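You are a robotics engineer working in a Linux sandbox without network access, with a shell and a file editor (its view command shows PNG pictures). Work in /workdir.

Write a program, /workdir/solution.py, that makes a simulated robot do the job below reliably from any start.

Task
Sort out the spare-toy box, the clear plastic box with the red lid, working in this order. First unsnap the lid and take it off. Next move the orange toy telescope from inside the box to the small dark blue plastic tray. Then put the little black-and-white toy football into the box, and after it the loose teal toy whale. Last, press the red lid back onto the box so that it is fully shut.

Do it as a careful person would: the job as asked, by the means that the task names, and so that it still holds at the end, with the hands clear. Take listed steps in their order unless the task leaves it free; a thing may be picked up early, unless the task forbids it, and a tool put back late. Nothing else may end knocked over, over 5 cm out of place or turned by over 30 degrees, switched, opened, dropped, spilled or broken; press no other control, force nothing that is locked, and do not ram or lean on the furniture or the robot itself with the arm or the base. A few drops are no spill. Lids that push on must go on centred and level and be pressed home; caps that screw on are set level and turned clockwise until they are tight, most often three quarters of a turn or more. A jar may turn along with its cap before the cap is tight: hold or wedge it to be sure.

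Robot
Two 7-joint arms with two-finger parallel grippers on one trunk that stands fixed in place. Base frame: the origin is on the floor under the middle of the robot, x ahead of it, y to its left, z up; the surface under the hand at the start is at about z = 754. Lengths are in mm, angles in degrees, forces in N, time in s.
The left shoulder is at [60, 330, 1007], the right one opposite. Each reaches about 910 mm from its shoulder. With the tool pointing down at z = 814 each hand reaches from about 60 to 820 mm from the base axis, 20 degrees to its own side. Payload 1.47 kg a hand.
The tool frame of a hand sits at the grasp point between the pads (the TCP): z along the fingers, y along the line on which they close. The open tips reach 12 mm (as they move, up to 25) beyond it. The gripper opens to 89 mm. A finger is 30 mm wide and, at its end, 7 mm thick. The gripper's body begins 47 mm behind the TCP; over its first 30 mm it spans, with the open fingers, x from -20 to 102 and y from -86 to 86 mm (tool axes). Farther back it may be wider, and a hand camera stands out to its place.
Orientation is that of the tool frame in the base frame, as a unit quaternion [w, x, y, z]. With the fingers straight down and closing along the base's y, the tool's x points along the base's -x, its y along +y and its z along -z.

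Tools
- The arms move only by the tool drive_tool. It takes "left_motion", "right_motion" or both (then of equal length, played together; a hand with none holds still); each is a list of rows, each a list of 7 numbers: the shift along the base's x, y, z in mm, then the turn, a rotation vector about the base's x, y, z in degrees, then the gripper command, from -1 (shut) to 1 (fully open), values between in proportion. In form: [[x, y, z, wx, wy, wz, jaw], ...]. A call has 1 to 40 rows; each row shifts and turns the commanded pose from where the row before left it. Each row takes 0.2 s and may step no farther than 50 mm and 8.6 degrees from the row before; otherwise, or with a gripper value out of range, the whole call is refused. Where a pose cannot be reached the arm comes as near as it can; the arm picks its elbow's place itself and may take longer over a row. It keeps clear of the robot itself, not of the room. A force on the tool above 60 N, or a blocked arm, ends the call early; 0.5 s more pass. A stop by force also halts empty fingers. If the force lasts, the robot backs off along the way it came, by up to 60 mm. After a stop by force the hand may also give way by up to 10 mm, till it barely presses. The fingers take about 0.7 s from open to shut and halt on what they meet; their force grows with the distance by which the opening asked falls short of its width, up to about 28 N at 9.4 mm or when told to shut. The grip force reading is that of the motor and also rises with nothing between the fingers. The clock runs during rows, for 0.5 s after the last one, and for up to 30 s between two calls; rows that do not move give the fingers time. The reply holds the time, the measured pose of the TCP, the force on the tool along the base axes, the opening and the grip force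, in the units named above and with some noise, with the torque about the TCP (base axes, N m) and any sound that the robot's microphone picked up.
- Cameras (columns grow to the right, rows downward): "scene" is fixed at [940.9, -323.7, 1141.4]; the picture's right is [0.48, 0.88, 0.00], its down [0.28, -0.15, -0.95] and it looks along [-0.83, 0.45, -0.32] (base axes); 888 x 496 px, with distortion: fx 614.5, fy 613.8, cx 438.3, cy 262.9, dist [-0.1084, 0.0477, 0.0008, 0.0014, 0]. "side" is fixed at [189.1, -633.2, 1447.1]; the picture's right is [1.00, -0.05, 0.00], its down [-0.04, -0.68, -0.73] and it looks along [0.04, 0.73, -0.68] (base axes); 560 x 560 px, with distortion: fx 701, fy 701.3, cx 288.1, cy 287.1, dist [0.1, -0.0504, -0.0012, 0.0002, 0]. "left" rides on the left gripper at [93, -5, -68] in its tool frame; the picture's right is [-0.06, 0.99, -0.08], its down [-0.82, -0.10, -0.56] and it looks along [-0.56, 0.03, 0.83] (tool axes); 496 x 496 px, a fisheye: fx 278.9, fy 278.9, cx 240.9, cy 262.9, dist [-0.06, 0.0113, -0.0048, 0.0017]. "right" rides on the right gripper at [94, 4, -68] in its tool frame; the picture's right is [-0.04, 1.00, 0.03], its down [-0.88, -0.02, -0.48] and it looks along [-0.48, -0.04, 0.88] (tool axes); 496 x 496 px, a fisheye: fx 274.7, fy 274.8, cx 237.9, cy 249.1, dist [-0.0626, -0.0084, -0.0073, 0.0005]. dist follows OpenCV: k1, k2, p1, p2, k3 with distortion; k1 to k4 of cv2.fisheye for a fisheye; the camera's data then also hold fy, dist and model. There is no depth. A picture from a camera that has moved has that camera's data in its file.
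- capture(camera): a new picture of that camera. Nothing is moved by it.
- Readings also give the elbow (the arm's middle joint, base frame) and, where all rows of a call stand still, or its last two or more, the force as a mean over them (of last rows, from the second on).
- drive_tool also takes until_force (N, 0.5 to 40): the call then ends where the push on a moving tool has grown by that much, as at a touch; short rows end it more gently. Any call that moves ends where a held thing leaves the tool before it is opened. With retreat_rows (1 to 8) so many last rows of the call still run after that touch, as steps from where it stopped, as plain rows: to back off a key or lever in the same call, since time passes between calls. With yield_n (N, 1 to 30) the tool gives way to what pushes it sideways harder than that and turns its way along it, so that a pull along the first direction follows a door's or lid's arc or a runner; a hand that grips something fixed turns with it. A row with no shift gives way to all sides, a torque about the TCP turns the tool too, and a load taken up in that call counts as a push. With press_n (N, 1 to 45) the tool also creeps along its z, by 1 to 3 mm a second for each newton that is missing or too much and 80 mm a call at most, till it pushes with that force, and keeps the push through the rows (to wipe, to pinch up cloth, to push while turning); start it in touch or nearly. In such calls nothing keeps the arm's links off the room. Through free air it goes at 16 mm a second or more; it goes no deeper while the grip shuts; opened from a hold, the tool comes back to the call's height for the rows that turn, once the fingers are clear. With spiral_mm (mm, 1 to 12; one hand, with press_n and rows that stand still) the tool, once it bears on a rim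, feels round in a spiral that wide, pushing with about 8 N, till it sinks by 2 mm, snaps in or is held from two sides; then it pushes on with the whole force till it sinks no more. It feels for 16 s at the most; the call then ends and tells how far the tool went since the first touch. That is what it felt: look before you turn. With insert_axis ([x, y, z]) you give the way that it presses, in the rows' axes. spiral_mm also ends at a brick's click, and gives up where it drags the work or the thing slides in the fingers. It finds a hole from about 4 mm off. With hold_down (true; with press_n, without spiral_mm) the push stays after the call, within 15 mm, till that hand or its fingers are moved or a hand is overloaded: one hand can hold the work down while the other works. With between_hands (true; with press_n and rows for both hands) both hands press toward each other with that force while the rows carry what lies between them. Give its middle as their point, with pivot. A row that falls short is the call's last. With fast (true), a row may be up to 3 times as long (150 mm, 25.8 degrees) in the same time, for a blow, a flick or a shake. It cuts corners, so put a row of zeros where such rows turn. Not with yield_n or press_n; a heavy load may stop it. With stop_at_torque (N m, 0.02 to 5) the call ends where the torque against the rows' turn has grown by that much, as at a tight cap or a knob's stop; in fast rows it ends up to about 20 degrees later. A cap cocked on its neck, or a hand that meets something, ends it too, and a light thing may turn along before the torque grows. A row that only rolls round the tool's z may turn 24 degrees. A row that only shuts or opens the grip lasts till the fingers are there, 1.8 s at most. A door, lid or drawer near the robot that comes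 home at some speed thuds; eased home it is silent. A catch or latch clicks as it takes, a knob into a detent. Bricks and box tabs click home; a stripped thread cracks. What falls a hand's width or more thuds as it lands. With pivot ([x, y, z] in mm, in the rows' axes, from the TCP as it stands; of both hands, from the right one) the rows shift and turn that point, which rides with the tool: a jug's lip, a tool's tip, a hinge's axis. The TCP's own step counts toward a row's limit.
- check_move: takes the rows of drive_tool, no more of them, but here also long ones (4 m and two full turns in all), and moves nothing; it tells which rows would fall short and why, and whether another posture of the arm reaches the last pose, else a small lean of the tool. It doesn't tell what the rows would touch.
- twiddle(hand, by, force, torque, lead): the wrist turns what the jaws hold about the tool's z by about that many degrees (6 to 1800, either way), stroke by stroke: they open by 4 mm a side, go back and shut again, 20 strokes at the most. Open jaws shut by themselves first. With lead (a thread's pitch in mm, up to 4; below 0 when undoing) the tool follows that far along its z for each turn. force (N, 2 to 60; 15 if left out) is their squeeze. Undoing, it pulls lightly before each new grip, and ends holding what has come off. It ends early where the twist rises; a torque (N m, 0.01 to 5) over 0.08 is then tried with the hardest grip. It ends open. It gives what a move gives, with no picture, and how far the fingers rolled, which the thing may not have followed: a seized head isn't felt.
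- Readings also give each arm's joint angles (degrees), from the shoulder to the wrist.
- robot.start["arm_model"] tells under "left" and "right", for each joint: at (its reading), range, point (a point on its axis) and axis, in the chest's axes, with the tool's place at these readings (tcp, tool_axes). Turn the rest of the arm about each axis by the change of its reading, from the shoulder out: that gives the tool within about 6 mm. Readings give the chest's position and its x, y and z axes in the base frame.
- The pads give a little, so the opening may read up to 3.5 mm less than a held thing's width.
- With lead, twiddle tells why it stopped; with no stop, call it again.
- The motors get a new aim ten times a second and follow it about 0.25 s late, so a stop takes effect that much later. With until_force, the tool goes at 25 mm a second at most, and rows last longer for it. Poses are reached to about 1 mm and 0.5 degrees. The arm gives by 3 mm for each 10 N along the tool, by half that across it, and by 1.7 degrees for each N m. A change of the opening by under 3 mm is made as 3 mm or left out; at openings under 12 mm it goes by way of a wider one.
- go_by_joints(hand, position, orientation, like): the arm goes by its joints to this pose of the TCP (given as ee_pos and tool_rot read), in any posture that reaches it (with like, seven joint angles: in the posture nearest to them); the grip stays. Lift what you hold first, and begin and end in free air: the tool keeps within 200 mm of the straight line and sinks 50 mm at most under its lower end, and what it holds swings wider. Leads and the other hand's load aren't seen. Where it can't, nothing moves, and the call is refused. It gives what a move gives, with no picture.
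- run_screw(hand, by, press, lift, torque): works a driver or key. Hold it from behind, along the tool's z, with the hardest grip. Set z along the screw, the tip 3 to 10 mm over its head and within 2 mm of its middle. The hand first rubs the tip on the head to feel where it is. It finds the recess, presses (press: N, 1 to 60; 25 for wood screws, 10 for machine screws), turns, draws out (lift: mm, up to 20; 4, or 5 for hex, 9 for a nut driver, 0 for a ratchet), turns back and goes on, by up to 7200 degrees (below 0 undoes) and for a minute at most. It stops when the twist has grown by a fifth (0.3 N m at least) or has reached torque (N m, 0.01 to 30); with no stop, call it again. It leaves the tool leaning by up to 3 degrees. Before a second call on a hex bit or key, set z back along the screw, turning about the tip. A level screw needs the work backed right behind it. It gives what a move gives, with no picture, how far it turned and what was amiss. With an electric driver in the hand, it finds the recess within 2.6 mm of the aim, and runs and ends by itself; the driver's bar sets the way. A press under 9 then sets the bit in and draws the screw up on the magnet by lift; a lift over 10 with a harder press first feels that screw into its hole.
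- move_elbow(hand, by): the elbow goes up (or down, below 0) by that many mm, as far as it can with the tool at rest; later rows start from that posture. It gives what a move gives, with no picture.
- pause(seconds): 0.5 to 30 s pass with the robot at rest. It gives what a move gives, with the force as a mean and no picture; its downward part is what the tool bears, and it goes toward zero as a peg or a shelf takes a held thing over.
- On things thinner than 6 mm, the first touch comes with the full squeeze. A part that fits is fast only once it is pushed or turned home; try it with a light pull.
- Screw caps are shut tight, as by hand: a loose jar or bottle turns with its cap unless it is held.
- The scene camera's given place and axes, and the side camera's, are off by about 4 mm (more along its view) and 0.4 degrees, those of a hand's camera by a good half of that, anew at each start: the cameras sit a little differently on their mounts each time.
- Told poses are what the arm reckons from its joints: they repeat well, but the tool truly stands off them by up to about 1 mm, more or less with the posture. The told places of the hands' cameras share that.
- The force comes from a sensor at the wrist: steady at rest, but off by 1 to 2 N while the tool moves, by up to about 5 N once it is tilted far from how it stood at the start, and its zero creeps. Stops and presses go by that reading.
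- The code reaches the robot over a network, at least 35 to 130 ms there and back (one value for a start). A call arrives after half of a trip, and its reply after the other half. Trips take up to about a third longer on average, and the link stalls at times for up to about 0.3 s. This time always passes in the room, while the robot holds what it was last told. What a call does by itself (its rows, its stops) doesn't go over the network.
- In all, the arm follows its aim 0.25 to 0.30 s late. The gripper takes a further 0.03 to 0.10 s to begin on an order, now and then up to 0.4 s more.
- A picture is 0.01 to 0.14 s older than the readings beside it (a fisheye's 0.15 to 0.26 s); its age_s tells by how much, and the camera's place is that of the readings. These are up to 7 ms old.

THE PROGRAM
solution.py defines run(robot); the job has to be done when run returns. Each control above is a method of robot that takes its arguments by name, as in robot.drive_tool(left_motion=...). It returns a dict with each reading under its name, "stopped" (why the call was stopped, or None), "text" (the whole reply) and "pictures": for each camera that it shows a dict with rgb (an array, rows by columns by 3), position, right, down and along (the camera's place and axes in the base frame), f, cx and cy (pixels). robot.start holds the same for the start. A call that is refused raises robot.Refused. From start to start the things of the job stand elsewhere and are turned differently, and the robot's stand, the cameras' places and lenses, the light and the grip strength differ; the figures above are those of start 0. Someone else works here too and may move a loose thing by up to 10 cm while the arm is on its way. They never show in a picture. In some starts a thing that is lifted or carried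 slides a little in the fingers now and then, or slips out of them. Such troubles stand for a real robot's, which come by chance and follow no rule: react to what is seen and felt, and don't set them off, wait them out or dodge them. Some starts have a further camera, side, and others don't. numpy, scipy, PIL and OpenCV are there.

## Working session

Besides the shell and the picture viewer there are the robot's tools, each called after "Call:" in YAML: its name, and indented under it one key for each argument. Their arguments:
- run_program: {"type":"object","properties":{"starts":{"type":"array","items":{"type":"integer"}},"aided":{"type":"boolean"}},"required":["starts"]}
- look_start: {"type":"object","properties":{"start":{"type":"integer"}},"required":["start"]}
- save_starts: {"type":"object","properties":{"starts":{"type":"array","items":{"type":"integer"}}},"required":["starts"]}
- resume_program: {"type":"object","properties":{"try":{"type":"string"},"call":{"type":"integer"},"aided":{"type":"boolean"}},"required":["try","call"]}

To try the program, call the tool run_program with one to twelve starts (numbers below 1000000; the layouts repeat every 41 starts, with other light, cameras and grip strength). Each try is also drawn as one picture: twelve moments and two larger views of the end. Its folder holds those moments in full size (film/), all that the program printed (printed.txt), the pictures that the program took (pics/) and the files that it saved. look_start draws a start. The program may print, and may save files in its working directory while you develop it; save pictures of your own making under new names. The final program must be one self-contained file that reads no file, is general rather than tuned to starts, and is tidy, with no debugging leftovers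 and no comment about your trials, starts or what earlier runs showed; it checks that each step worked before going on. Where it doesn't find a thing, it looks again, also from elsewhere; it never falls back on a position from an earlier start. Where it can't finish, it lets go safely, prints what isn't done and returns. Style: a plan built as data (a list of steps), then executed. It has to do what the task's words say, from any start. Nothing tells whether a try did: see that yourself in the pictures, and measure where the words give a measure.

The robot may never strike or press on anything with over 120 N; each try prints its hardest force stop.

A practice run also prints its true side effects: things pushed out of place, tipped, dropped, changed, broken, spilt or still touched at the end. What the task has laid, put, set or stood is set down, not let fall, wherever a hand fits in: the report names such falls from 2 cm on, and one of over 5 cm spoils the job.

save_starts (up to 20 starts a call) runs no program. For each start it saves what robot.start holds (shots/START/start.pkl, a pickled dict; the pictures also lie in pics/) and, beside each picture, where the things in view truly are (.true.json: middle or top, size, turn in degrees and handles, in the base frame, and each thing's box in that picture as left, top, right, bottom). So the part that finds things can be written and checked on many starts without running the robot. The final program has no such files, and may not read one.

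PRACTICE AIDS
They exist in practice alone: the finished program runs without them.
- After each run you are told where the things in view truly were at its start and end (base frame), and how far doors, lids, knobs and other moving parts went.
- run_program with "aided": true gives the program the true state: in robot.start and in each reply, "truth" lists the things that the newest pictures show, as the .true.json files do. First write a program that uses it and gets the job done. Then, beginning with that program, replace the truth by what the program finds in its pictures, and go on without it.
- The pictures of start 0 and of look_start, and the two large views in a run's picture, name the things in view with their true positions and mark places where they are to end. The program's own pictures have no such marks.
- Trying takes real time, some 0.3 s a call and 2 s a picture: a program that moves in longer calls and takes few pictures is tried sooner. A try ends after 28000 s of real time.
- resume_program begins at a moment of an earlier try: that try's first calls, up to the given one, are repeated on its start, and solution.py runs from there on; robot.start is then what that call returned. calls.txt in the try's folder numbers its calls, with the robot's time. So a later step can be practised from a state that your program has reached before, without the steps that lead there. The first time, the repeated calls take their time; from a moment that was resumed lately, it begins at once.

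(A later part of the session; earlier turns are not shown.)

Call:
run_program:
  starts: [64,68,71,72,100,101,102,103,115,120,123,124]
  aided: false

```text
start 64: the program ran to its end; ended at 217 s after 108 calls; force stops 0; side effects: none; picture: runs/032_start64/film.png
truly, at the start (base frame, mm): spare toy box middle [359.0, 146.0, 786.0], turned 165.0 degrees; toy telescope middle [359.0, 146.0, 770.0], turned 75.0 degrees; toy tray top [301.0, -273.0, 760.0], turned -98.0 degrees; toy football middle [302.0, 6.0, 765.0], turned 132.0 degrees; spares box top [359.0, 146.0, 760.0], turned 165.0 degrees; toy whale middle [393.0, -209.0, 764.0], turned 122.0 degrees; lid middle [359.0, 146.0, 815.0], turned 165.0 degrees; ink-stained blank top lid tab middle [485.0, 417.0, 756.0], turned to 0.0 degrees (shut 0.0, open 90.0); ink-stained blank top right dust flap middle [469.0, 439.0, 758.0], turned to 0.0 degrees (shut -30.0, open 110.0); ink-stained blank top lid middle [489.0, 431.0, 756.0], turned to 90.0 degrees (shut 0.0, open 100.0); wrapped card stack middle [647.0, 279.0, 787.0], turned 163.0 degrees; flask cup middle [652.0, -293.0, 988.0], turned 87.0 degrees; ink-stained blank top left dust flap middle [529.0, 422.0, 757.0], turned to -0.0 degrees (shut -30.0, open 110.0); wrapped card stack middle [655.0, 200.0, 787.0], turned -106.0 degrees; wrapped card stack middle [646.0, 278.0, 779.0], turned 164.0 degrees; wrapped card stack middle [655.0, 199.0, 779.0], turned -105.0 degrees
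truly, at the end (base frame, mm): spare toy box middle [361.0, 140.0, 786.0], turned -178.0 degrees; toy telescope middle [302.0, -270.0, 770.0], turned 82.0 degrees; toy tray top [301.0, -273.0, 760.0], turned -98.0 degrees; toy football middle [331.0, 142.0, 769.0], turned 81.0 degrees; spares box top [361.0, 140.0, 760.0], turned -178.0 degrees; toy whale middle [389.0, 139.0, 768.0], turned -161.0 degrees; small tray middle [301.0, -273.0, 768.0], turned -98.0 degrees; ink-stained blank top right dust flap middle [469.0, 439.0, 758.0], turned to 0.0 degrees (shut -30.0, open 110.0); mug middle [533.0, -400.0, 801.0], turned 50.0 degrees; ink-stained blank side panel middle [484.0, 488.0, 758.0], turned to 3.0 degrees (shut 3.0, open 90.0); ink-stained blank top lid tab middle [485.0, 417.0, 756.0], turned to 0.0 degrees (shut 0.0, open 90.0); ink-stained blank top lid middle [489.0, 431.0, 756.0], turned to 90.0 degrees (shut 0.0, open 100.0); ink-stained blank middle [505.0, 481.0, 756.0], turned 163.0 degrees; ink-stained blank front panel middle [522.0, 476.0, 758.0], turned to 3.0 degrees (shut 1.0, open 179.0); ink-stained blank top left dust flap middle [529.0, 422.0, 757.0], turned to -0.0 degrees (shut -30.0, open 110.0); sponge middle [496.0, 618.0, 772.0]
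truly, parts that move: ink-stained blank top lid tab turns from 0 (shut) to 90 (open) degrees: 0 at the start, 0 to 0 on the way, 0 at the end; ink-stained blank top right dust flap turns from -30 (shut) to 110 (open) degrees: 0 at the start, 0 to 0 on the way, 0 at the end; ink-stained blank top lid turns from 0 (shut) to 100 (open) degrees: 90 at the start, 90 to 90 on the way, 90 at the end; ink-stained blank top left dust flap turns from -30 (shut) to 110 (open) degrees: -0 at the start, -0 to -0 on the way, -0 at the end; ink-stained blank side panel turns from 3 (shut) to 90 (open) degrees: 3 at the start, 3 to 3 on the way, 3 at the end; ink-stained blank front panel turns from 1 (shut) to 179 (open) degrees: 3 at the start, 3 to 3 on the way, 3 at the end; ink-stained blank bottom flap turns from 0 (shut) to 100 (open) degrees: 90 at the start, 90 to 90 on the way, 90 at the end; ink-stained blank bottom flap tab turns from 0 (shut) to 90 (open) degrees: 0 at the start, 0 to 0 on the way, 0 at the end

start 68: the program ran to its end; ended at 334 s after 186 calls; force stops 0; side effects: none; picture: runs/032_start68/film.png
truly, at the start (base frame, mm): spare toy box middle [512.0, 208.0, 790.0], turned -179.0 degrees; toy telescope middle [512.0, 208.0, 774.0], turned 91.0 degrees; toy tray top [429.0, -184.0, 764.0], turned -97.0 degrees; toy football middle [415.0, -69.0, 768.0], turned 168.0 degrees; spares box top [512.0, 208.0, 764.0], turned -179.0 degrees; toy whale middle [536.0, 118.0, 767.0], turned -67.0 degrees; flask cup middle [719.0, -250.0, 992.0], turned 112.0 degrees; lid middle [512.0, 208.0, 819.0], turned -179.0 degrees; small tray middle [429.0, -184.0, 772.0], turned -97.0 degrees; vacuum flask middle [719.0, -250.0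, 886.0], turned 112.0 degrees; mug middle [633.0, -348.0, 804.0], turned 63.0 degrees; toy spade middle [766.0, -58.0, 763.0], turned 163.0 degrees; toy dinosaur middle [784.0, -66.0, 765.0], turned 93.0 degrees
truly, at the end (base frame, mm): spare toy box middle [512.0, 202.0, 790.0], turned -179.0 degrees; toy telescope middle [430.0, -180.0, 774.0], turned 83.0 degrees; toy tray top [429.0, -184.0, 764.0], turned -97.0 degrees; toy football middle [481.0, 206.0, 772.0], turned 144.0 degrees; spares box top [512.0, 202.0, 764.0], turned -179.0 degrees; toy whale middle [534.0, 200.0, 771.0], turned -80.0 degrees; lid middle [512.0, 202.0, 819.0], turned -179.0 degrees; small tray middle [429.0, -184.0, 772.0], turned -97.0 degrees; mug middle [633.0, -348.0, 804.0], turned 63.0 degrees
truly, parts that move: ink-stained blank top left dust flap turns from -30 (shut) to 110 (open) degrees: -0 at the start, -0 to -0 on the way, -0 at the end; ink-stained blank barcode panel turns from 1 (shut) to 179 (open) degrees: 3 at the start, 3 to 3 on the way, 3 at the end; ink-stained blank front panel turns from 1 (shut) to 179 (open) degrees: 3 at the start, 3 to 3 on the way, 3 at the end; ink-stained blank top lid tab turns from 0 (shut) to 90 (open) degrees: 0 at the start, 0 to 0 on the way, 0 at the end; ink-stained blank top lid turns from 0 (shut) to 100 (open) degrees: 90 at the start, 90 to 90 on the way, 90 at the end; ink-stained blank top right dust flap turns from -30 (shut) to 110 (open) degrees: 0 at the start, 0 to 0 on the way, 0 at the end; ink-stained blank side panel turns from 3 (shut) to 90 (open) degrees: 3 at the start, 3 to 3 on the way, 3 at the end; ink-stained blank bottom flap turns from 0 (shut) to 100 (open) degrees: 90 at the start, 90 to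 90 on the way, 90 at the end
press the lid back onto the box: the left arm was stopped in row 8 (left hand): the held thing left the tool; the commanded pose i
press the lid back onto the box: the left arm was stopped in row 8 (left hand): the held thing left the tool; the commanded pose i
press the lid back onto the box: the left arm was stopped in row 4 (left hand): the held thing left the tool; the commanded pose i
press the lid back onto the box: the lid does not sit on the box

start 71: the program crashed; ended at 414 s after 216 calls; force stops 0; side effects: spares box/cap is still touched; picture: runs/032_start71/film.png
truly, at the start (base frame, mm): spare toy box middle [397.0, 70.0, 779.0], turned -178.0 degrees; toy telescope middle [397.0, 70.0, 763.0], turned 92.0 degrees; toy tray top [280.0, -76.0, 753.0], turned 75.0 degrees; toy football middle [391.0, -230.0, 757.0], turned -179.0 degrees; spares box top [397.0, 70.0, 753.0], turned -178.0 degrees; toy whale middle [306.0, -209.0, 756.0], turned 80.0 degrees; lid middle [397.0, 70.0, 808.0], turned -178.0 degrees; small tray middle [280.0, -76.0, 761.0], turned 75.0 degrees; flask cup middle [685.0, -443.0, 981.0], turned 114.0 degrees
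truly, at the end (base frame, mm): spare toy box middle [397.0, 80.0, 779.0], turned -178.0 degrees; toy telescope middle [282.0, -74.0, 763.0], turned 75.0 degrees; toy tray top [280.0, -76.0, 753.0], turned 75.0 degrees; toy football middle [371.0, 81.0, 761.0], turned -131.0 degrees; spares box top [397.0, 80.0, 753.0], turned -178.0 degrees; toy whale middle [427.0, 78.0, 760.0], turned -158.0 degrees; lid middle [393.0, 151.0, 789.0], turned -177.0 degrees; ink-stained blank top left dust flap middle [461.0, 399.0, 750.0], turned to -0.0 degrees (shut -30.0, open 110.0); ink-stained blank barcode panel middle [507.0, 379.0, 750.0], turned to 3.0 degrees (shut 1.0, open 179.0); ink-stained blank front panel middle [516.0, 400.0, 751.0], turned to 3.0 degrees (shut 1.0, open 179.0); ink-stained blank bottom flap middle [565.0, 379.0, 751.0], turned to 90.0 degrees (shut 0.0, open 100.0); ink-stained blank top lid middle [474.0, 437.0, 749.0], turned to 90.0 degrees (shut 0.0, open 100.0); ink-stained blank top lid tab middle [461.0, 443.0, 749.0], turned to 0.0 degrees (shut 0.0, open 90.0); ink-stained blank bottom flap tab middle [578.0, 374.0, 751.0], turned to 0.0 degrees (shut 0.0, open 90.0); ink-stained blank top right dust flap middle [485.0, 457.0, 750.0], turned to 0.0 degrees (shut -30.0, open 110.0); ink-stained blank side panel middle [532.0, 437.0, 750.0], turned to 3.0 degrees (shut 3.0, open 90.0)
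truly, parts that move: ink-stained blank barcode panel turns from 1 (shut) to 179 (open) degrees: 3 at the start, 3 to 3 on the way, 3 at the end; ink-stained blank top left dust flap turns from -30 (shut) to 110 (open) degrees: -0 at the start, -0 to -0 on the way, -0 at the end; ink-stained blank front panel turns from 1 (shut) to 179 (open) degrees: 3 at the start, 3 to 3 on the way, 3 at the end; ink-stained blank bottom flap turns from 0 (shut) to 100 (open) degrees: 90 at the start, 90 to 90 on the way, 90 at the end; ink-stained blank top lid turns from 0 (shut) to 100 (open) degrees: 90 at the start, 90 to 90 on the way, 90 at the end; ink-stained blank bottom flap tab turns from 0 (shut) to 90 (open) degrees: 0 at the start, 0 to 0 on the way, 0 at the end; ink-stained blank top lid tab turns from 0 (shut) to 90 (open) degrees: 0 at the start, 0 to 0 on the way, 0 at the end; ink-stained blank side panel turns from 3 (shut) to 90 (open) degrees: 3 at the start, 3 to 3 on the way, 3 at the end
press the lid back onto the box: the lid caught on the rim of the box
press the lid back onto the box: the left arm was stopped in row 5 (left hand): the held thing left the tool; the commanded pose i
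press the lid back onto the box: the left arm was stopped in row 4 (left hand): the held thing left the tool; the commanded pose i
press the lid back onto the box: the box cannot be made out from close by
Traceback (most recent call last):
  File "solution.py", line 1409, in run
    undone = list(itertools.dropwhile(job.perform, PLAN))
  File "solution.py", line 1472, in _perform2
    try: return _perform(s, step)
                ~~~~~~~~^^^^^^^^^
  File "solution.py", line 827, in perform
    step.action(self, *step.arguments)
    ~~~~~~~~~~~^^^^^^^^^^^^^^^^^^^^^^^
  File "solution.py", line 1190, in shut_box
    self.put_on_lid()
    ~~~~~~~~~~~~~~~^^
  File "solution.py", line 1196, in put_on_lid
    self.take_off_lid()
    ~~~~~~~~~~~~~~~~~^^
  File "solution.py", line 1055, in take_off_lid
    self.let_go()
    ~~~~~~~~~~~^^
  File "solution.py", line 911, in let_go
    self.set_lid_aside()
    ~~~~~~~~~~~~~~~~~~^^
  File "solution.py", line 1178, in set_lid_aside
    self.lift_lid()
    ~~~~~~~~~~~~~^^
  File "solution.py", line 1171, in lift_lid
    away = heading_of(self.things["lid"].centre - self.things["box"].centre)
                                                  ~~~~~~~~~~~^^^^^^^
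KeyError: 'box'

start 72: the program ran to its end; ended at 269 s after 141 calls; force stops 0; side effects: none; picture: runs/032_start72/film.png
truly, at the start (base frame, mm): spare toy box middle [418.0, 68.0, 786.0], turned -179.0 degrees; toy telescope middle [418.0, 68.0, 770.0], turned 91.0 degrees; toy tray top [464.0, -224.0, 760.0], turned 70.0 degrees; toy football middle [361.0, -25.0, 765.0], turned -168.0 degrees; spares box top [418.0, 68.0, 760.0], turned -179.0 degrees; toy whale middle [492.0, -27.0, 763.0], turned 65.0 degrees; lid middle [418.0, 68.0, 815.0], turned -179.0 degrees; small tray middle [464.0, -224.0, 769.0], turned 70.0 degrees; flask cup middle [660.0, -395.0, 988.0], turned 104.0 degrees
truly, at the end (base frame, mm): spare toy box middle [418.0, 57.0, 786.0], turned -178.0 degrees; toy telescope middle [465.0, -222.0, 770.0], turned 70.0 degrees; toy tray top [464.0, -224.0, 760.0], turned 70.0 degrees; toy football middle [389.0, 49.0, 769.0], turned 174.0 degrees; spares box top [418.0, 57.0, 760.0], turned -178.0 degrees; toy whale middle [451.0, 60.0, 767.0], turned 21.0 degrees; mug middle [563.0, -503.0, 802.0], turned 13.0 degrees; flask cup middle [660.0, -395.0, 988.0], turned 104.0 degrees; small tray middle [464.0, -224.0, 769.0], turned 70.0 degrees; ink-stained blank top right dust flap middle [572.0, 374.0, 758.0], turned to 0.0 degrees (shut -30.0, open 110.0); vacuum flask middle [660.0, -395.0, 882.0], turned 104.0 degrees; ink-stained blank top lid tab middle [575.0, 346.0, 756.0], turned to 0.0 degrees (shut 0.0, open 90.0); ink-stained blank top lid middle [585.0, 356.0, 756.0], turned to 90.0 degrees (shut 0.0, open 100.0); ink-stained blank side panel middle [610.0, 408.0, 758.0], turned to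 3.0 degrees (shut 3.0, open 90.0); sponge middle [626.0, 531.0, 772.0]; ink-stained blank middle [625.0, 392.0, 756.0], turned 132.0 degrees
truly, parts that move: ink-stained blank top lid tab turns from 0 (shut) to 90 (open) degrees: 0 at the start, 0 to 0 on the way, 0 at the end; ink-stained blank top right dust flap turns from -30 (shut) to 110 (open) degrees: 0 at the start, 0 to 0 on the way, 0 at the end; ink-stained blank top lid turns from 0 (shut) to 100 (open) degrees: 90 at the start, 90 to 90 on the way, 90 at the end; ink-stained blank top left dust flap turns from -30 (shut) to 110 (open) degrees: -0 at the start, -0 to -0 on the way, -0 at the end; ink-stained blank side panel turns from 3 (shut) to 90 (open) degrees: 3 at the start, 3 to 3 on the way, 3 at the end; ink-stained blank front panel turns from 1 (shut) to 179 (open) degrees: 3 at the start, 3 to 3 on the way, 3 at the end; ink-stained blank bottom right dust flap turns from -30 (shut) to 110 (open) degrees: 0 at the start, 0 to 0 on the way, 0 at the end; ink-stained blank bottom flap turns from 0 (shut) to 100 (open) degrees: 90 at the start, 90 to 90 on the way, 90 at the end
press the lid back onto the box: the left arm was stopped in row 10 (left hand): the held thing left the tool; the commanded pose

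start 100: the program ran to its end; ended at 216 s after 108 calls; force stops 0; side effects: none; picture: runs/032_start100/film.png
truly, at the start (base frame, mm): spare toy box middle [426.0, 134.0, 781.0], turned -167.0 degrees; toy telescope middle [426.0, 134.0, 765.0], turned 103.0 degrees; toy tray top [482.0, -135.0, 755.0], turned -172.0 degrees; toy football middle [378.0, -238.0, 759.0], turned -23.0 degrees; spares box top [426.0, 134.0, 755.0], turned -167.0 degrees; toy whale middle [311.0, -7.0, 758.0], turned -29.0 degrees; lid middle [426.0, 134.0, 810.0], turned -167.0 degrees; flask cup middle [666.0, -327.0, 983.0], turned 109.0 degrees; small tray middle [482.0, -135.0, 763.0], turned -172.0 degrees; vacuum flask middle [666.0, -327.0, 877.0], turned 109.0 degrees; wrapped card stack middle [722.0, 269.0, 783.0], turned 164.0 degrees; wrapped card stack middle [731.0, 191.0, 783.0], turned -106.0 degrees; wrapped card stack middle [722.0, 268.0, 775.0], turned 165.0 degrees; ink-stained blank top lid tab middle [645.0, 392.0, 751.0], turned to 0.0 degrees (shut 0.0, open 90.0); wrapped card stack middle [731.0, 190.0, 775.0], turned -105.0 degrees; ink-stained blank top right dust flap middle [631.0, 416.0, 752.0], turned to 0.0 degrees (shut -30.0, open 110.0)
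truly, at the end (base frame, mm): spare toy box middle [430.0, 129.0, 781.0], turned -167.0 degrees; toy telescope middle [484.0, -134.0, 764.0], turned 8.0 degrees; toy tray top [482.0, -135.0, 755.0], turned -172.0 degrees; toy football middle [401.0, 123.0, 763.0], turned 79.0 degrees; spares box top [430.0, 129.0, 755.0], turned -167.0 degrees; toy whale middle [462.0, 141.0, 762.0], turned 27.0 degrees; flask cup middle [666.0, -327.0, 983.0], turned 109.0 degrees; lid middle [430.0, 129.0, 810.0], turned -167.0 degrees; sponge middle [572.0, 608.0, 767.0]; vacuum flask middle [666.0, -327.0, 877.0], turned 109.0 degrees
truly, parts that move: ink-stained blank top lid tab turns from 0 (shut) to 90 (open) degrees: 0 at the start, 0 to 0 on the way, 0 at the end; ink-stained blank top right dust flap turns from -30 (shut) to 110 (open) degrees: 0 at the start, 0 to 0 on the way, 0 at the end; ink-stained blank top lid turns from 0 (shut) to 100 (open) degrees: 90 at the start, 90 to 90 on the way, 90 at the end; ink-stained blank side panel turns from 3 (shut) to 90 (open) degrees: 3 at the start, 3 to 3 on the way, 3 at the end; ink-stained blank front panel turns from 1 (shut) to 179 (open) degrees: 3 at the start, 3 to 3 on the way, 3 at the end

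start 101: the program ran to its end; ended at 213 s after 107 calls; force stops 0; side effects: none; picture: runs/032_start101/film.png
truly, at the start (base frame, mm): spare toy box middle [392.0, 42.0, 782.0], turned 167.0 degrees; toy telescope middle [392.0, 42.0, 766.0], turned 77.0 degrees; toy tray top [301.0, -193.0, 756.0], turned -105.0 degrees; toy football middle [417.0, -177.0, 760.0], turned 86.0 degrees; toy whale middle [393.0, -309.0, 759.0], turned -160.0 degrees; lid middle [392.0, 42.0, 811.0], turned 167.0 degrees; flask cup middle [619.0, -385.0, 984.0], turned 62.0 degrees; vacuum flask middle [619.0, -385.0, 878.0], turned 62.0 degrees; small tray middle [301.0, -193.0, 765.0], turned -105.0 degrees; wrapped card stack middle [707.0, 82.0, 784.0], turned -113.0 degrees; wrapped card stack middle [706.0, 81.0, 775.0], turned -112.0 degrees
truly, at the end (base frame, mm): spare toy box middle [391.0, 34.0, 782.0], turned 168.0 degrees; toy telescope middle [301.0, -189.0, 766.0], turned 75.0 degrees; toy tray top [301.0, -193.0, 756.0], turned -105.0 degrees; toy football middle [362.0, 43.0, 764.0], turned 88.0 degrees; spares box top [391.0, 34.0, 756.0], turned 168.0 degrees; toy whale middle [417.0, 25.0, 763.0], turned -176.0 degrees; flask cup middle [619.0, -385.0, 984.0], turned 62.0 degrees; mug middle [547.0, -568.0, 800.0], turned -4.0 degrees; vacuum flask middle [619.0, -385.0, 878.0], turned 62.0 degrees; small tray middle [301.0, -193.0, 765.0], turned -105.0 degrees; ink-stained blank top lid tab middle [562.0, 365.0, 752.0], turned to 0.0 degrees (shut 0.0, open 90.0); ink-stained blank top right dust flap middle [573.0, 391.0, 754.0], turned to 0.0 degrees (shut -30.0, open 110.0); ink-stained blank top lid middle [576.0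, 369.0, 752.0], turned to 90.0 degrees (shut 0.0, open 100.0); ink-stained blank top left dust flap middle [589.0, 331.0, 753.0], turned to -0.0 degrees (shut -30.0, open 110.0); ink-stained blank side panel middle [621.0, 405.0, 754.0], turned to 3.0 degrees (shut 3.0, open 90.0); ink-stained blank middle [627.0, 383.0, 752.0], turned 106.0 degrees
truly, parts that move: ink-stained blank top lid tab turns from 0 (shut) to 90 (open) degrees: 0 at the start, 0 to 0 on the way, 0 at the end; ink-stained blank top lid turns from 0 (shut) to 100 (open) degrees: 90 at the start, 90 to 90 on the way, 90 at the end; ink-stained blank top right dust flap turns from -30 (shut) to 110 (open) degrees: 0 at the start, 0 to 0 on the way, 0 at the end; ink-stained blank front panel turns from 1 (shut) to 179 (open) degrees: 3 at the start, 3 to 3 on the way, 3 at the end; ink-stained blank side panel turns from 3 (shut) to 90 (open) degrees: 3 at the start, 3 to 3 on the way, 3 at the end; ink-stained blank top left dust flap turns from -30 (shut) to 110 (open) degrees: -0 at the start, -0 to -0 on the way, -0 at the end; ink-stained blank bottom flap turns from 0 (shut) to 100 (open) degrees: 90 at the start, 90 to 90 on the way, 90 at the end; ink-stained blank barcode panel turns from 1 (shut) to 179 (open) degrees: 3 at the start, 3 to 3 on the way, 3 at the end

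start 102: the program ran to its end; ended at 212 s after 108 calls; force stops 0; side effects: none; picture: runs/032_start102/film.png
truly, at the start (base frame, mm): spare toy box middle [432.0, 127.0, 777.0], turned -172.0 degrees; toy telescope middle [432.0, 127.0, 761.0], turned 98.0 degrees; toy tray top [350.0, -16.0, 751.0], turned -97.0 degrees; toy football middle [461.0, -244.0, 756.0], turned -30.0 degrees; toy whale middle [488.0, -114.0, 755.0], turned -4.0 degrees; lid middle [432.0, 127.0, 806.0], turned -172.0 degrees; small tray middle [350.0, -16.0, 761.0], turned -97.0 degrees; wrapped card stack middle [739.0, 189.0, 778.0], turned -107.0 degrees; flask cup middle [704.0, -316.0, 979.0], turned 114.0 degrees; wrapped card stack middle [731.0, 269.0, 778.0], turned 163.0 degrees; wrapped card stack middle [738.0, 188.0, 770.0], turned -106.0 degrees; wrapped card stack middle [731.0, 268.0, 770.0], turned 164.0 degrees; wrapped card stack middle [739.0, 189.0, 761.0], turned -107.0 degrees; wrapped card stack middle [731.0, 269.0, 761.0], turned 163.0 degrees; wrapped card stack middle [738.0, 188.0, 753.0], turned -106.0 degrees; wrapped card stack middle [731.0, 268.0, 753.0], turned 164.0 degrees
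truly, at the end (base frame, mm): spare toy box middle [434.0, 150.0, 777.0], turned -172.0 degrees; toy telescope middle [351.0, -13.0, 761.0], turned 83.0 degrees; toy tray top [350.0, -17.0, 751.0], turned -97.0 degrees; toy football middle [401.0, 150.0, 760.0], turned 19.0 degrees; spares box top [434.0, 150.0, 751.0], turned -172.0 degrees; toy whale middle [464.0, 157.0, 759.0], turned 29.0 degrees; ink-stained blank top left dust flap middle [551.0, 465.0, 748.0], turned to -0.0 degrees (shut -30.0, open 110.0); ink-stained blank top lid tab middle [545.0, 508.0, 747.0], turned to 0.0 degrees (shut 0.0, open 90.0); ink-stained blank top lid middle [558.0, 505.0, 747.0], turned to 90.0 degrees (shut 0.0, open 100.0); lid middle [434.0, 150.0, 806.0], turned -172.0 degrees; ink-stained blank top right dust flap middle [566.0, 525.0, 749.0], turned to 0.0 degrees (shut -30.0, open 110.0); ink-stained blank barcode panel middle [600.0, 452.0, 748.0], turned to 3.0 degrees (shut 1.0, open 179.0); ink-stained blank front panel middle [605.0, 474.0, 749.0], turned to 3.0 degrees (shut 1.0, open 179.0); mug middle [655.0, -429.0, 797.0], turned 27.0 degrees; flask cup middle [704.0, -316.0, 979.0], turned 114.0 degrees; sponge middle [588.0, 611.0, 763.0]
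truly, parts that move: ink-stained blank top left dust flap turns from -30 (shut) to 110 (open) degrees: -0 at the start, -0 to -0 on the way, -0 at the end; ink-stained blank top lid tab turns from 0 (shut) to 90 (open) degrees: 0 at the start, 0 to 0 on the way, 0 at the end; ink-stained blank front panel turns from 1 (shut) to 179 (open) degrees: 3 at the start, 3 to 3 on the way, 3 at the end; ink-stained blank top lid turns from 0 (shut) to 100 (open) degrees: 90 at the start, 90 to 90 on the way, 90 at the end; ink-stained blank top right dust flap turns from -30 (shut) to 110 (open) degrees: 0 at the start, 0 to 0 on the way, 0 at the end; ink-stained blank side panel turns from 3 (shut) to 90 (open) degrees: 3 at the start, 3 to 3 on the way, 3 at the end; ink-stained blank bottom flap turns from 0 (shut) to 100 (open) degrees: 90 at the start, 90 to 90 on the way, 90 at the end; ink-stained blank bottom flap tab turns from 0 (shut) to 90 (open) degrees: 0 at the start, 0 to 0 on the way, 0 at the end

start 103: the program ran to its end; ended at 218 s after 108 calls; force stops 0; side effects: none; picture: runs/032_start103/film.png
truly, at the start (base frame, mm): spare toy box middle [382.0, 174.0, 785.0], turned -177.0 degrees; toy telescope middle [382.0, 174.0, 769.0], turned 93.0 degrees; toy tray top [335.0, -198.0, 759.0], turned 30.0 degrees; toy football middle [363.0, 101.0, 763.0], turned -171.0 degrees; spares box top [382.0, 174.0, 759.0], turned -177.0 degrees; toy whale middle [373.0, -58.0, 762.0], turned -71.0 degrees; lid middle [382.0, 174.0, 814.0], turned -177.0 degrees; wrapped card stack middle [664.0, 325.0, 787.0], turned 165.0 degrees; wrapped card stack middle [663.0, 324.0, 778.0], turned 166.0 degrees; ink-stained blank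 top right dust flap middle [576.0, 463.0, 756.0], turned to 0.0 degrees (shut -30.0, open 110.0); ink-stained blank top lid tab middle [595.0, 443.0, 755.0], turned to 0.0 degrees (shut 0.0, open 90.0); wrapped card stack middle [663.0, 325.0, 769.0], turned 165.0 degrees; wrapped card stack middle [674.0, 247.0, 787.0], turned -105.0 degrees; ink-stained blank top lid middle [597.0, 457.0, 755.0], turned to 90.0 degrees (shut 0.0, open 100.0); wrapped card stack middle [663.0, 324.0, 761.0], turned 166.0 degrees; wrapped card stack middle [674.0, 245.0, 778.0], turned -104.0 degrees
truly, at the end (base frame, mm): spare toy box middle [386.0, 187.0, 785.0], turned -170.0 degrees; toy telescope middle [338.0, -197.0, 768.0], turned 31.0 degrees; toy tray top [335.0, -198.0, 759.0], turned 30.0 degrees; toy football middle [355.0, 182.0, 767.0], turned -150.0 degrees; spares box top [386.0, 187.0, 759.0], turned -170.0 degrees; toy whale middle [417.0, 191.0, 766.0], turned 35.0 degrees; lid middle [386.0, 187.0, 814.0], turned -170.0 degrees; mug middle [564.0, -429.0, 806.0], turned 119.0 degrees; small tray middle [335.0, -198.0, 767.0], turned 30.0 degrees; ink-stained blank top right dust flap middle [576.0, 463.0, 756.0], turned to 0.0 degrees (shut -30.0, open 110.0); sponge middle [506.0, 660.0, 771.0]; ink-stained blank side panel middle [585.0, 513.0, 756.0], turned to 3.0 degrees (shut 3.0, open 90.0); ink-stained blank top lid tab middle [595.0, 443.0, 755.0], turned to 0.0 degrees (shut 0.0, open 90.0); ink-stained blank top lid middle [597.0, 457.0, 755.0], turned to 90.0 degrees (shut 0.0, open 100.0); flask cup middle [709.0, -341.0, 987.0], turned 167.0 degrees; ink-stained blank bottom right dust flap middle [594.0, 563.0, 756.0], turned to 0.0 degrees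 (shut -30.0, open 110.0)
truly, parts that move: ink-stained blank top right dust flap turns from -30 (shut) to 110 (open) degrees: 0 at the start, 0 to 0 on the way, 0 at the end; ink-stained blank top lid tab turns from 0 (shut) to 90 (open) degrees: 0 at the start, 0 to 0 on the way, 0 at the end; ink-stained blank top lid turns from 0 (shut) to 100 (open) degrees: 90 at the start, 90 to 90 on the way, 90 at the end; ink-stained blank side panel turns from 3 (shut) to 90 (open) degrees: 3 at the start, 3 to 3 on the way, 3 at the end; ink-stained blank top left dust flap turns from -30 (shut) to 110 (open) degrees: -0 at the start, -0 to -0 on the way, -0 at the end; ink-stained blank front panel turns from 1 (shut) to 179 (open) degrees: 3 at the start, 3 to 3 on the way, 3 at the end; ink-stained blank bottom right dust flap turns from -30 (shut) to 110 (open) degrees: 0 at the start, 0 to 0 on the way, 0 at the end

start 115: the program ran to its end; ended at 253 s after 126 calls; force stops 0; side effects: none; picture: runs/032_start115/film.png
truly, at the start (base frame, mm): spare toy box middle [428.0, 159.0, 787.0], turned 170.0 degrees; toy telescope middle [428.0, 159.0, 770.0], turned 80.0 degrees; toy tray top [366.0, -208.0, 760.0], turned -133.0 degrees; toy football middle [280.0, 106.0, 765.0], turned 126.0 degrees; spares box top [428.0, 159.0, 760.0], turned 170.0 degrees; toy whale middle [505.0, -205.0, 764.0], turned -54.0 degrees; small tray middle [366.0, -208.0, 768.0], turned -133.0 degrees; lid middle [428.0, 159.0, 816.0], turned 170.0 degrees
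truly, at the end (base frame, mm): spare toy box middle [430.0, 153.0, 787.0], turned 172.0 degrees; toy telescope middle [367.0, -207.0, 770.0], turned 47.0 degrees; toy tray top [366.0, -208.0, 760.0], turned -133.0 degrees; toy football middle [401.0, 162.0, 769.0], turned 95.0 degrees; spares box top [430.0, 153.0, 760.0], turned 172.0 degrees; toy whale middle [461.0, 150.0, 768.0], turned 12.0 degrees; ink-stained blank top right dust flap middle [507.0, 463.0, 758.0], turned to 0.0 degrees (shut -30.0, open 110.0); ink-stained blank top lid tab middle [515.0, 436.0, 757.0], turned to 0.0 degrees (shut 0.0, open 90.0); ink-stained blank top lid middle [523.0, 448.0, 757.0], turned to 90.0 degrees (shut 0.0, open 100.0); ink-stained blank side panel middle [535.0, 504.0, 758.0], turned to 3.0 degrees (shut 3.0, open 90.0); small tray middle [366.0, -208.0, 768.0], turned -133.0 degrees; ink-stained blank middle [554.0, 492.0, 757.0], turned 145.0 degrees; ink-stained blank top left dust flap middle [558.0, 427.0, 757.0], turned to -0.0 degrees (shut -30.0, open 110.0); ink-stained blank front panel middle [569.0, 481.0, 758.0], turned to 3.0 degrees (shut 1.0, open 179.0); lid middle [430.0, 153.0, 816.0], turned 172.0 degrees; sponge middle [523.0, 638.0, 773.0]
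truly, parts that move: ink-stained blank top lid tab turns from 0 (shut) to 90 (open) degrees: 0 at the start, 0 to 0 on the way, 0 at the end; ink-stained blank top left dust flap turns from -30 (shut) to 110 (open) degrees: -0 at the start, -0 to -0 on the way, -0 at the end; ink-stained blank top lid turns from 0 (shut) to 100 (open) degrees: 90 at the start, 90 to 90 on the way, 90 at the end; ink-stained blank top right dust flap turns from -30 (shut) to 110 (open) degrees: 0 at the start, 0 to 0 on the way, 0 at the end; ink-stained blank front panel turns from 1 (shut) to 179 (open) degrees: 3 at the start, 3 to 3 on the way, 3 at the end; ink-stained blank side panel turns from 3 (shut) to 90 (open) degrees: 3 at the start, 3 to 3 on the way, 3 at the end; ink-stained blank barcode panel turns from 1 (shut) to 179 (open) degrees: 3 at the start, 3 to 3 on the way, 3 at the end; top green flat box blank top lid tab turns from 0 (shut) to 90 (open) degrees: -0 at the start, -0 to -0 on the way, -0 at the end

start 120: the program ran to its end; ended at 219 s after 108 calls; force stops 0; side effects: none; picture: runs/032_start120/film.png
truly, at the start (base frame, mm): spare toy box middle [381.0, 58.0, 777.0], turned 160.0 degrees; toy telescope middle [381.0, 58.0, 761.0], turned 70.0 degrees; toy tray top [412.0, -303.0, 751.0], turned -141.0 degrees; toy football middle [274.0, -316.0, 755.0], turned -18.0 degrees; spares box top [381.0, 58.0, 751.0], turned 160.0 degrees; toy whale middle [316.0, -201.0, 754.0], turned 122.0 degrees; lid middle [381.0, 58.0, 806.0], turned 160.0 degrees; wrapped card stack middle [678.0, 102.0, 779.0], turned -110.0 degrees; wrapped card stack middle [678.0, 101.0, 770.0], turned -108.0 degrees; wrapped card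 stack middle [678.0, 102.0, 762.0], turned -109.0 degrees; wrapped card stack middle [678.0, 101.0, 753.0], turned -108.0 degrees; wrapped card stack middle [674.0, 181.0, 779.0], turned 160.0 degrees; wrapped card stack middle [674.0, 180.0, 770.0], turned 161.0 degrees; bag of card stacks middle [692.0, 143.0, 765.0]; toy bear middle [675.0, -75.0, 754.0], turned -126.0 degrees; wrapped card stack middle [674.0, 181.0, 761.0], turned 160.0 degrees
truly, at the end (base frame, mm): spare toy box middle [379.0, 50.0, 777.0], turned 169.0 degrees; toy telescope middle [416.0, -305.0, 761.0], turned 39.0 degrees; toy tray top [412.0, -303.0, 751.0], turned -141.0 degrees; toy football middle [351.0, 57.0, 759.0], turned 7.0 degrees; spares box top [379.0, 50.0, 751.0], turned 169.0 degrees; toy whale middle [405.0, 37.0, 758.0], turned -178.0 degrees; small tray middle [412.0, -303.0, 760.0], turned -141.0 degrees; flask cup middle [658.0, -444.0, 979.0], turned 88.0 degrees; ink-stained blank top right dust flap middle [526.0, 402.0, 748.0], turned to 0.0 degrees (shut -30.0, open 110.0); ink-stained blank top lid tab middle [518.0, 375.0, 747.0], turned to 0.0 degrees (shut 0.0, open 90.0); sponge middle [543.0, 528.0, 763.0]; ink-stained blank top lid middle [531.0, 380.0, 747.0], turned to 90.0 degrees (shut 0.0, open 100.0); mug middle [561.0, -570.0, 796.0], turned 87.0 degrees; ink-stained blank top left dust flap middle [547.0, 343.0, 748.0], turned to -0.0 degrees (shut -30.0, open 110.0); vacuum flask middle [658.0, -444.0, 873.0], turned 88.0 degrees; ink-stained blank side panel middle [574.0, 418.0, 748.0], turned to 3.0 degrees (shut 3.0, open 90.0)
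truly, parts that move: ink-stained blank top left dust flap turns from -30 (shut) to 110 (open) degrees: -0 at the start, -0 to -0 on the way, -0 at the end; ink-stained blank top lid tab turns from 0 (shut) to 90 (open) degrees: 0 at the start, 0 to 0 on the way, 0 at the end; ink-stained blank top lid turns from 0 (shut) to 100 (open) degrees: 90 at the start, 90 to 90 on the way, 90 at the end; ink-stained blank top right dust flap turns from -30 (shut) to 110 (open) degrees: 0 at the start, 0 to 0 on the way, 0 at the end; ink-stained blank front panel turns from 1 (shut) to 179 (open) degrees: 3 at the start, 3 to 3 on the way, 3 at the end; ink-stained blank side panel turns from 3 (shut) to 90 (open) degrees: 3 at the start, 3 to 3 on the way, 3 at the end; ink-stained blank bottom flap turns from 0 (shut) to 100 (open) degrees: 90 at the start, 90 to 90 on the way, 90 at the end; ink-stained blank bottom right dust flap turns from -30 (shut) to 110 (open) degrees: 0 at the start, 0 to 0 on the way, 0 at the end

start 123: the program ran to its end; ended at 210 s after 107 calls; force stops 1, the hardest at 60 N; side effects: none; picture: runs/032_start123/film.png
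truly, at the start (base frame, mm): spare toy box middle [359.0, 164.0, 785.0], turned -166.0 degrees; toy telescope middle [359.0, 164.0, 768.0], turned 104.0 degrees; toy tray top [306.0, -182.0, 758.0], turned -130.0 degrees; toy football middle [229.0, -9.0, 763.0], turned 17.0 degrees; spares box top [359.0, 164.0, 758.0], turned -166.0 degrees; toy whale middle [357.0, 58.0, 762.0], turned -34.0 degrees; lid middle [359.0, 164.0, 814.0], turned -166.0 degrees; small tray middle [306.0, -182.0, 766.0], turned -130.0 degrees; flask cup middle [604.0, -333.0, 986.0], turned 122.0 degrees; vacuum flask middle [604.0, -333.0, 881.0], turned 122.0 degrees; toy spade middle [663.0, -66.0, 757.0], turned 173.0 degrees; wrapped card stack middle [650.0, 303.0, 786.0], turned 164.0 degrees; wrapped card stack middle [659.0, 225.0, 786.0], turned -106.0 degrees; wrapped card stack middle [649.0, 302.0, 777.0], turned 165.0 degrees; toy dinosaur middle [683.0, -71.0, 760.0], turned 103.0 degrees; wrapped card stack middle [658.0, 223.0, 777.0], turned -105.0 degrees
truly, at the end (base frame, mm): spare toy box middle [363.0, 152.0, 785.0], turned -166.0 degrees; toy telescope middle [307.0, -180.0, 768.0], turned 51.0 degrees; toy tray top [308.0, -179.0, 758.0], turned -129.0 degrees; toy football middle [333.0, 148.0, 767.0], turned 44.0 degrees; spares box top [363.0, 152.0, 758.0], turned -166.0 degrees; toy whale middle [395.0, 163.0, 766.0], turned 33.0 degrees; flask cup middle [604.0, -333.0, 986.0], turned 122.0 degrees; mug middle [519.0, -415.0, 800.0], turned 22.0 degrees; vacuum flask middle [604.0, -333.0, 881.0], turned 122.0 degrees; lid middle [363.0, 152.0, 814.0], turned -166.0 degrees; small tray middle [308.0, -179.0, 766.0], turned -129.0 degrees

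start 124: the program ran to its end; ended at 256 s after 139 calls; force stops 0; side effects: none; picture: runs/032_start124/film.png
truly, at the start (base frame, mm): spare toy box middle [526.0, 190.0, 771.0], turned 166.0 degrees; toy telescope middle [526.0, 190.0, 754.0], turned 76.0 degrees; toy tray top [436.0, -128.0, 744.0], turned -153.0 degrees; toy football middle [402.0, 82.0, 749.0], turned -24.0 degrees; spares box top [526.0, 190.0, 744.0], turned 166.0 degrees; toy whale middle [595.0, -188.0, 748.0], turned 153.0 degrees; lid middle [526.0, 190.0, 800.0], turned 166.0 degrees; small tray middle [436.0, -128.0, 753.0], turned -153.0 degrees; flask cup middle [722.0, -264.0, 972.0], turned 82.0 degrees; ink-stained blank top lid tab middle [682.0, 447.0, 741.0], turned to 0.0 degrees (shut 0.0, open 90.0); ink-stained blank top right dust flap middle [672.0, 472.0, 742.0], turned to 0.0 degrees (shut -30.0, open 110.0); ink-stained blank top lid middle [689.0, 459.0, 741.0], turned to 90.0 degrees (shut 0.0, open 100.0); ink-stained blank top left dust flap middle [725.0, 441.0, 741.0], turned to -0.0 degrees (shut -30.0, open 110.0); vacuum flask middle [722.0, -264.0, 867.0], turned 82.0 degrees
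truly, at the end (base frame, mm): spare toy box middle [527.0, 184.0, 771.0], turned 167.0 degrees; toy telescope middle [438.0, -127.0, 754.0], turned 27.0 degrees; toy tray top [436.0, -128.0, 744.0], turned -153.0 degrees; toy football middle [499.0, 198.0, 753.0], turned 7.0 degrees; spares box top [527.0, 184.0, 744.0], turned 167.0 degrees; toy whale middle [553.0, 174.0, 752.0], turned -177.0 degrees; mug middle [594.0, -404.0, 792.0], turned 66.0 degrees; lid middle [527.0, 184.0, 800.0], turned 167.0 degrees
truly, parts that move: ink-stained blank top lid tab turns from 0 (shut) to 90 (open) degrees: 0 at the start, 0 to 0 on the way, 0 at the end; ink-stained blank top right dust flap turns from -30 (shut) to 110 (open) degrees: 0 at the start, 0 to 0 on the way, 0 at the end; ink-stained blank top lid turns from 0 (shut) to 100 (open) degrees: 90 at the start, 90 to 90 on the way, 90 at the end; ink-stained blank top left dust flap turns from -30 (shut) to 110 (open) degrees: -0 at the start, -0 to -0 on the way, -0 at the end; ink-stained blank side panel turns from 3 (shut) to 90 (open) degrees: 3 at the start, 3 to 3 on the way, 3 at the end; ink-stained blank front panel turns from 1 (shut) to 179 (open) degrees: 3 at the start, 3 to 3 on the way, 3 at the end; ink-stained blank bottom flap turns from 0 (shut) to 100 (open) degrees: 90 at the start, 90 to 90 on the way, 90 at the end; top green flat box blank top lid tab turns from 0 (shut) to 90 (open) degrees: -0 at the start, -0 to -0 on the way, -0 at the end
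press the lid back onto the box: the left arm was stopped in row 5 (left hand): the held thing left the tool; the commanded pose i
```

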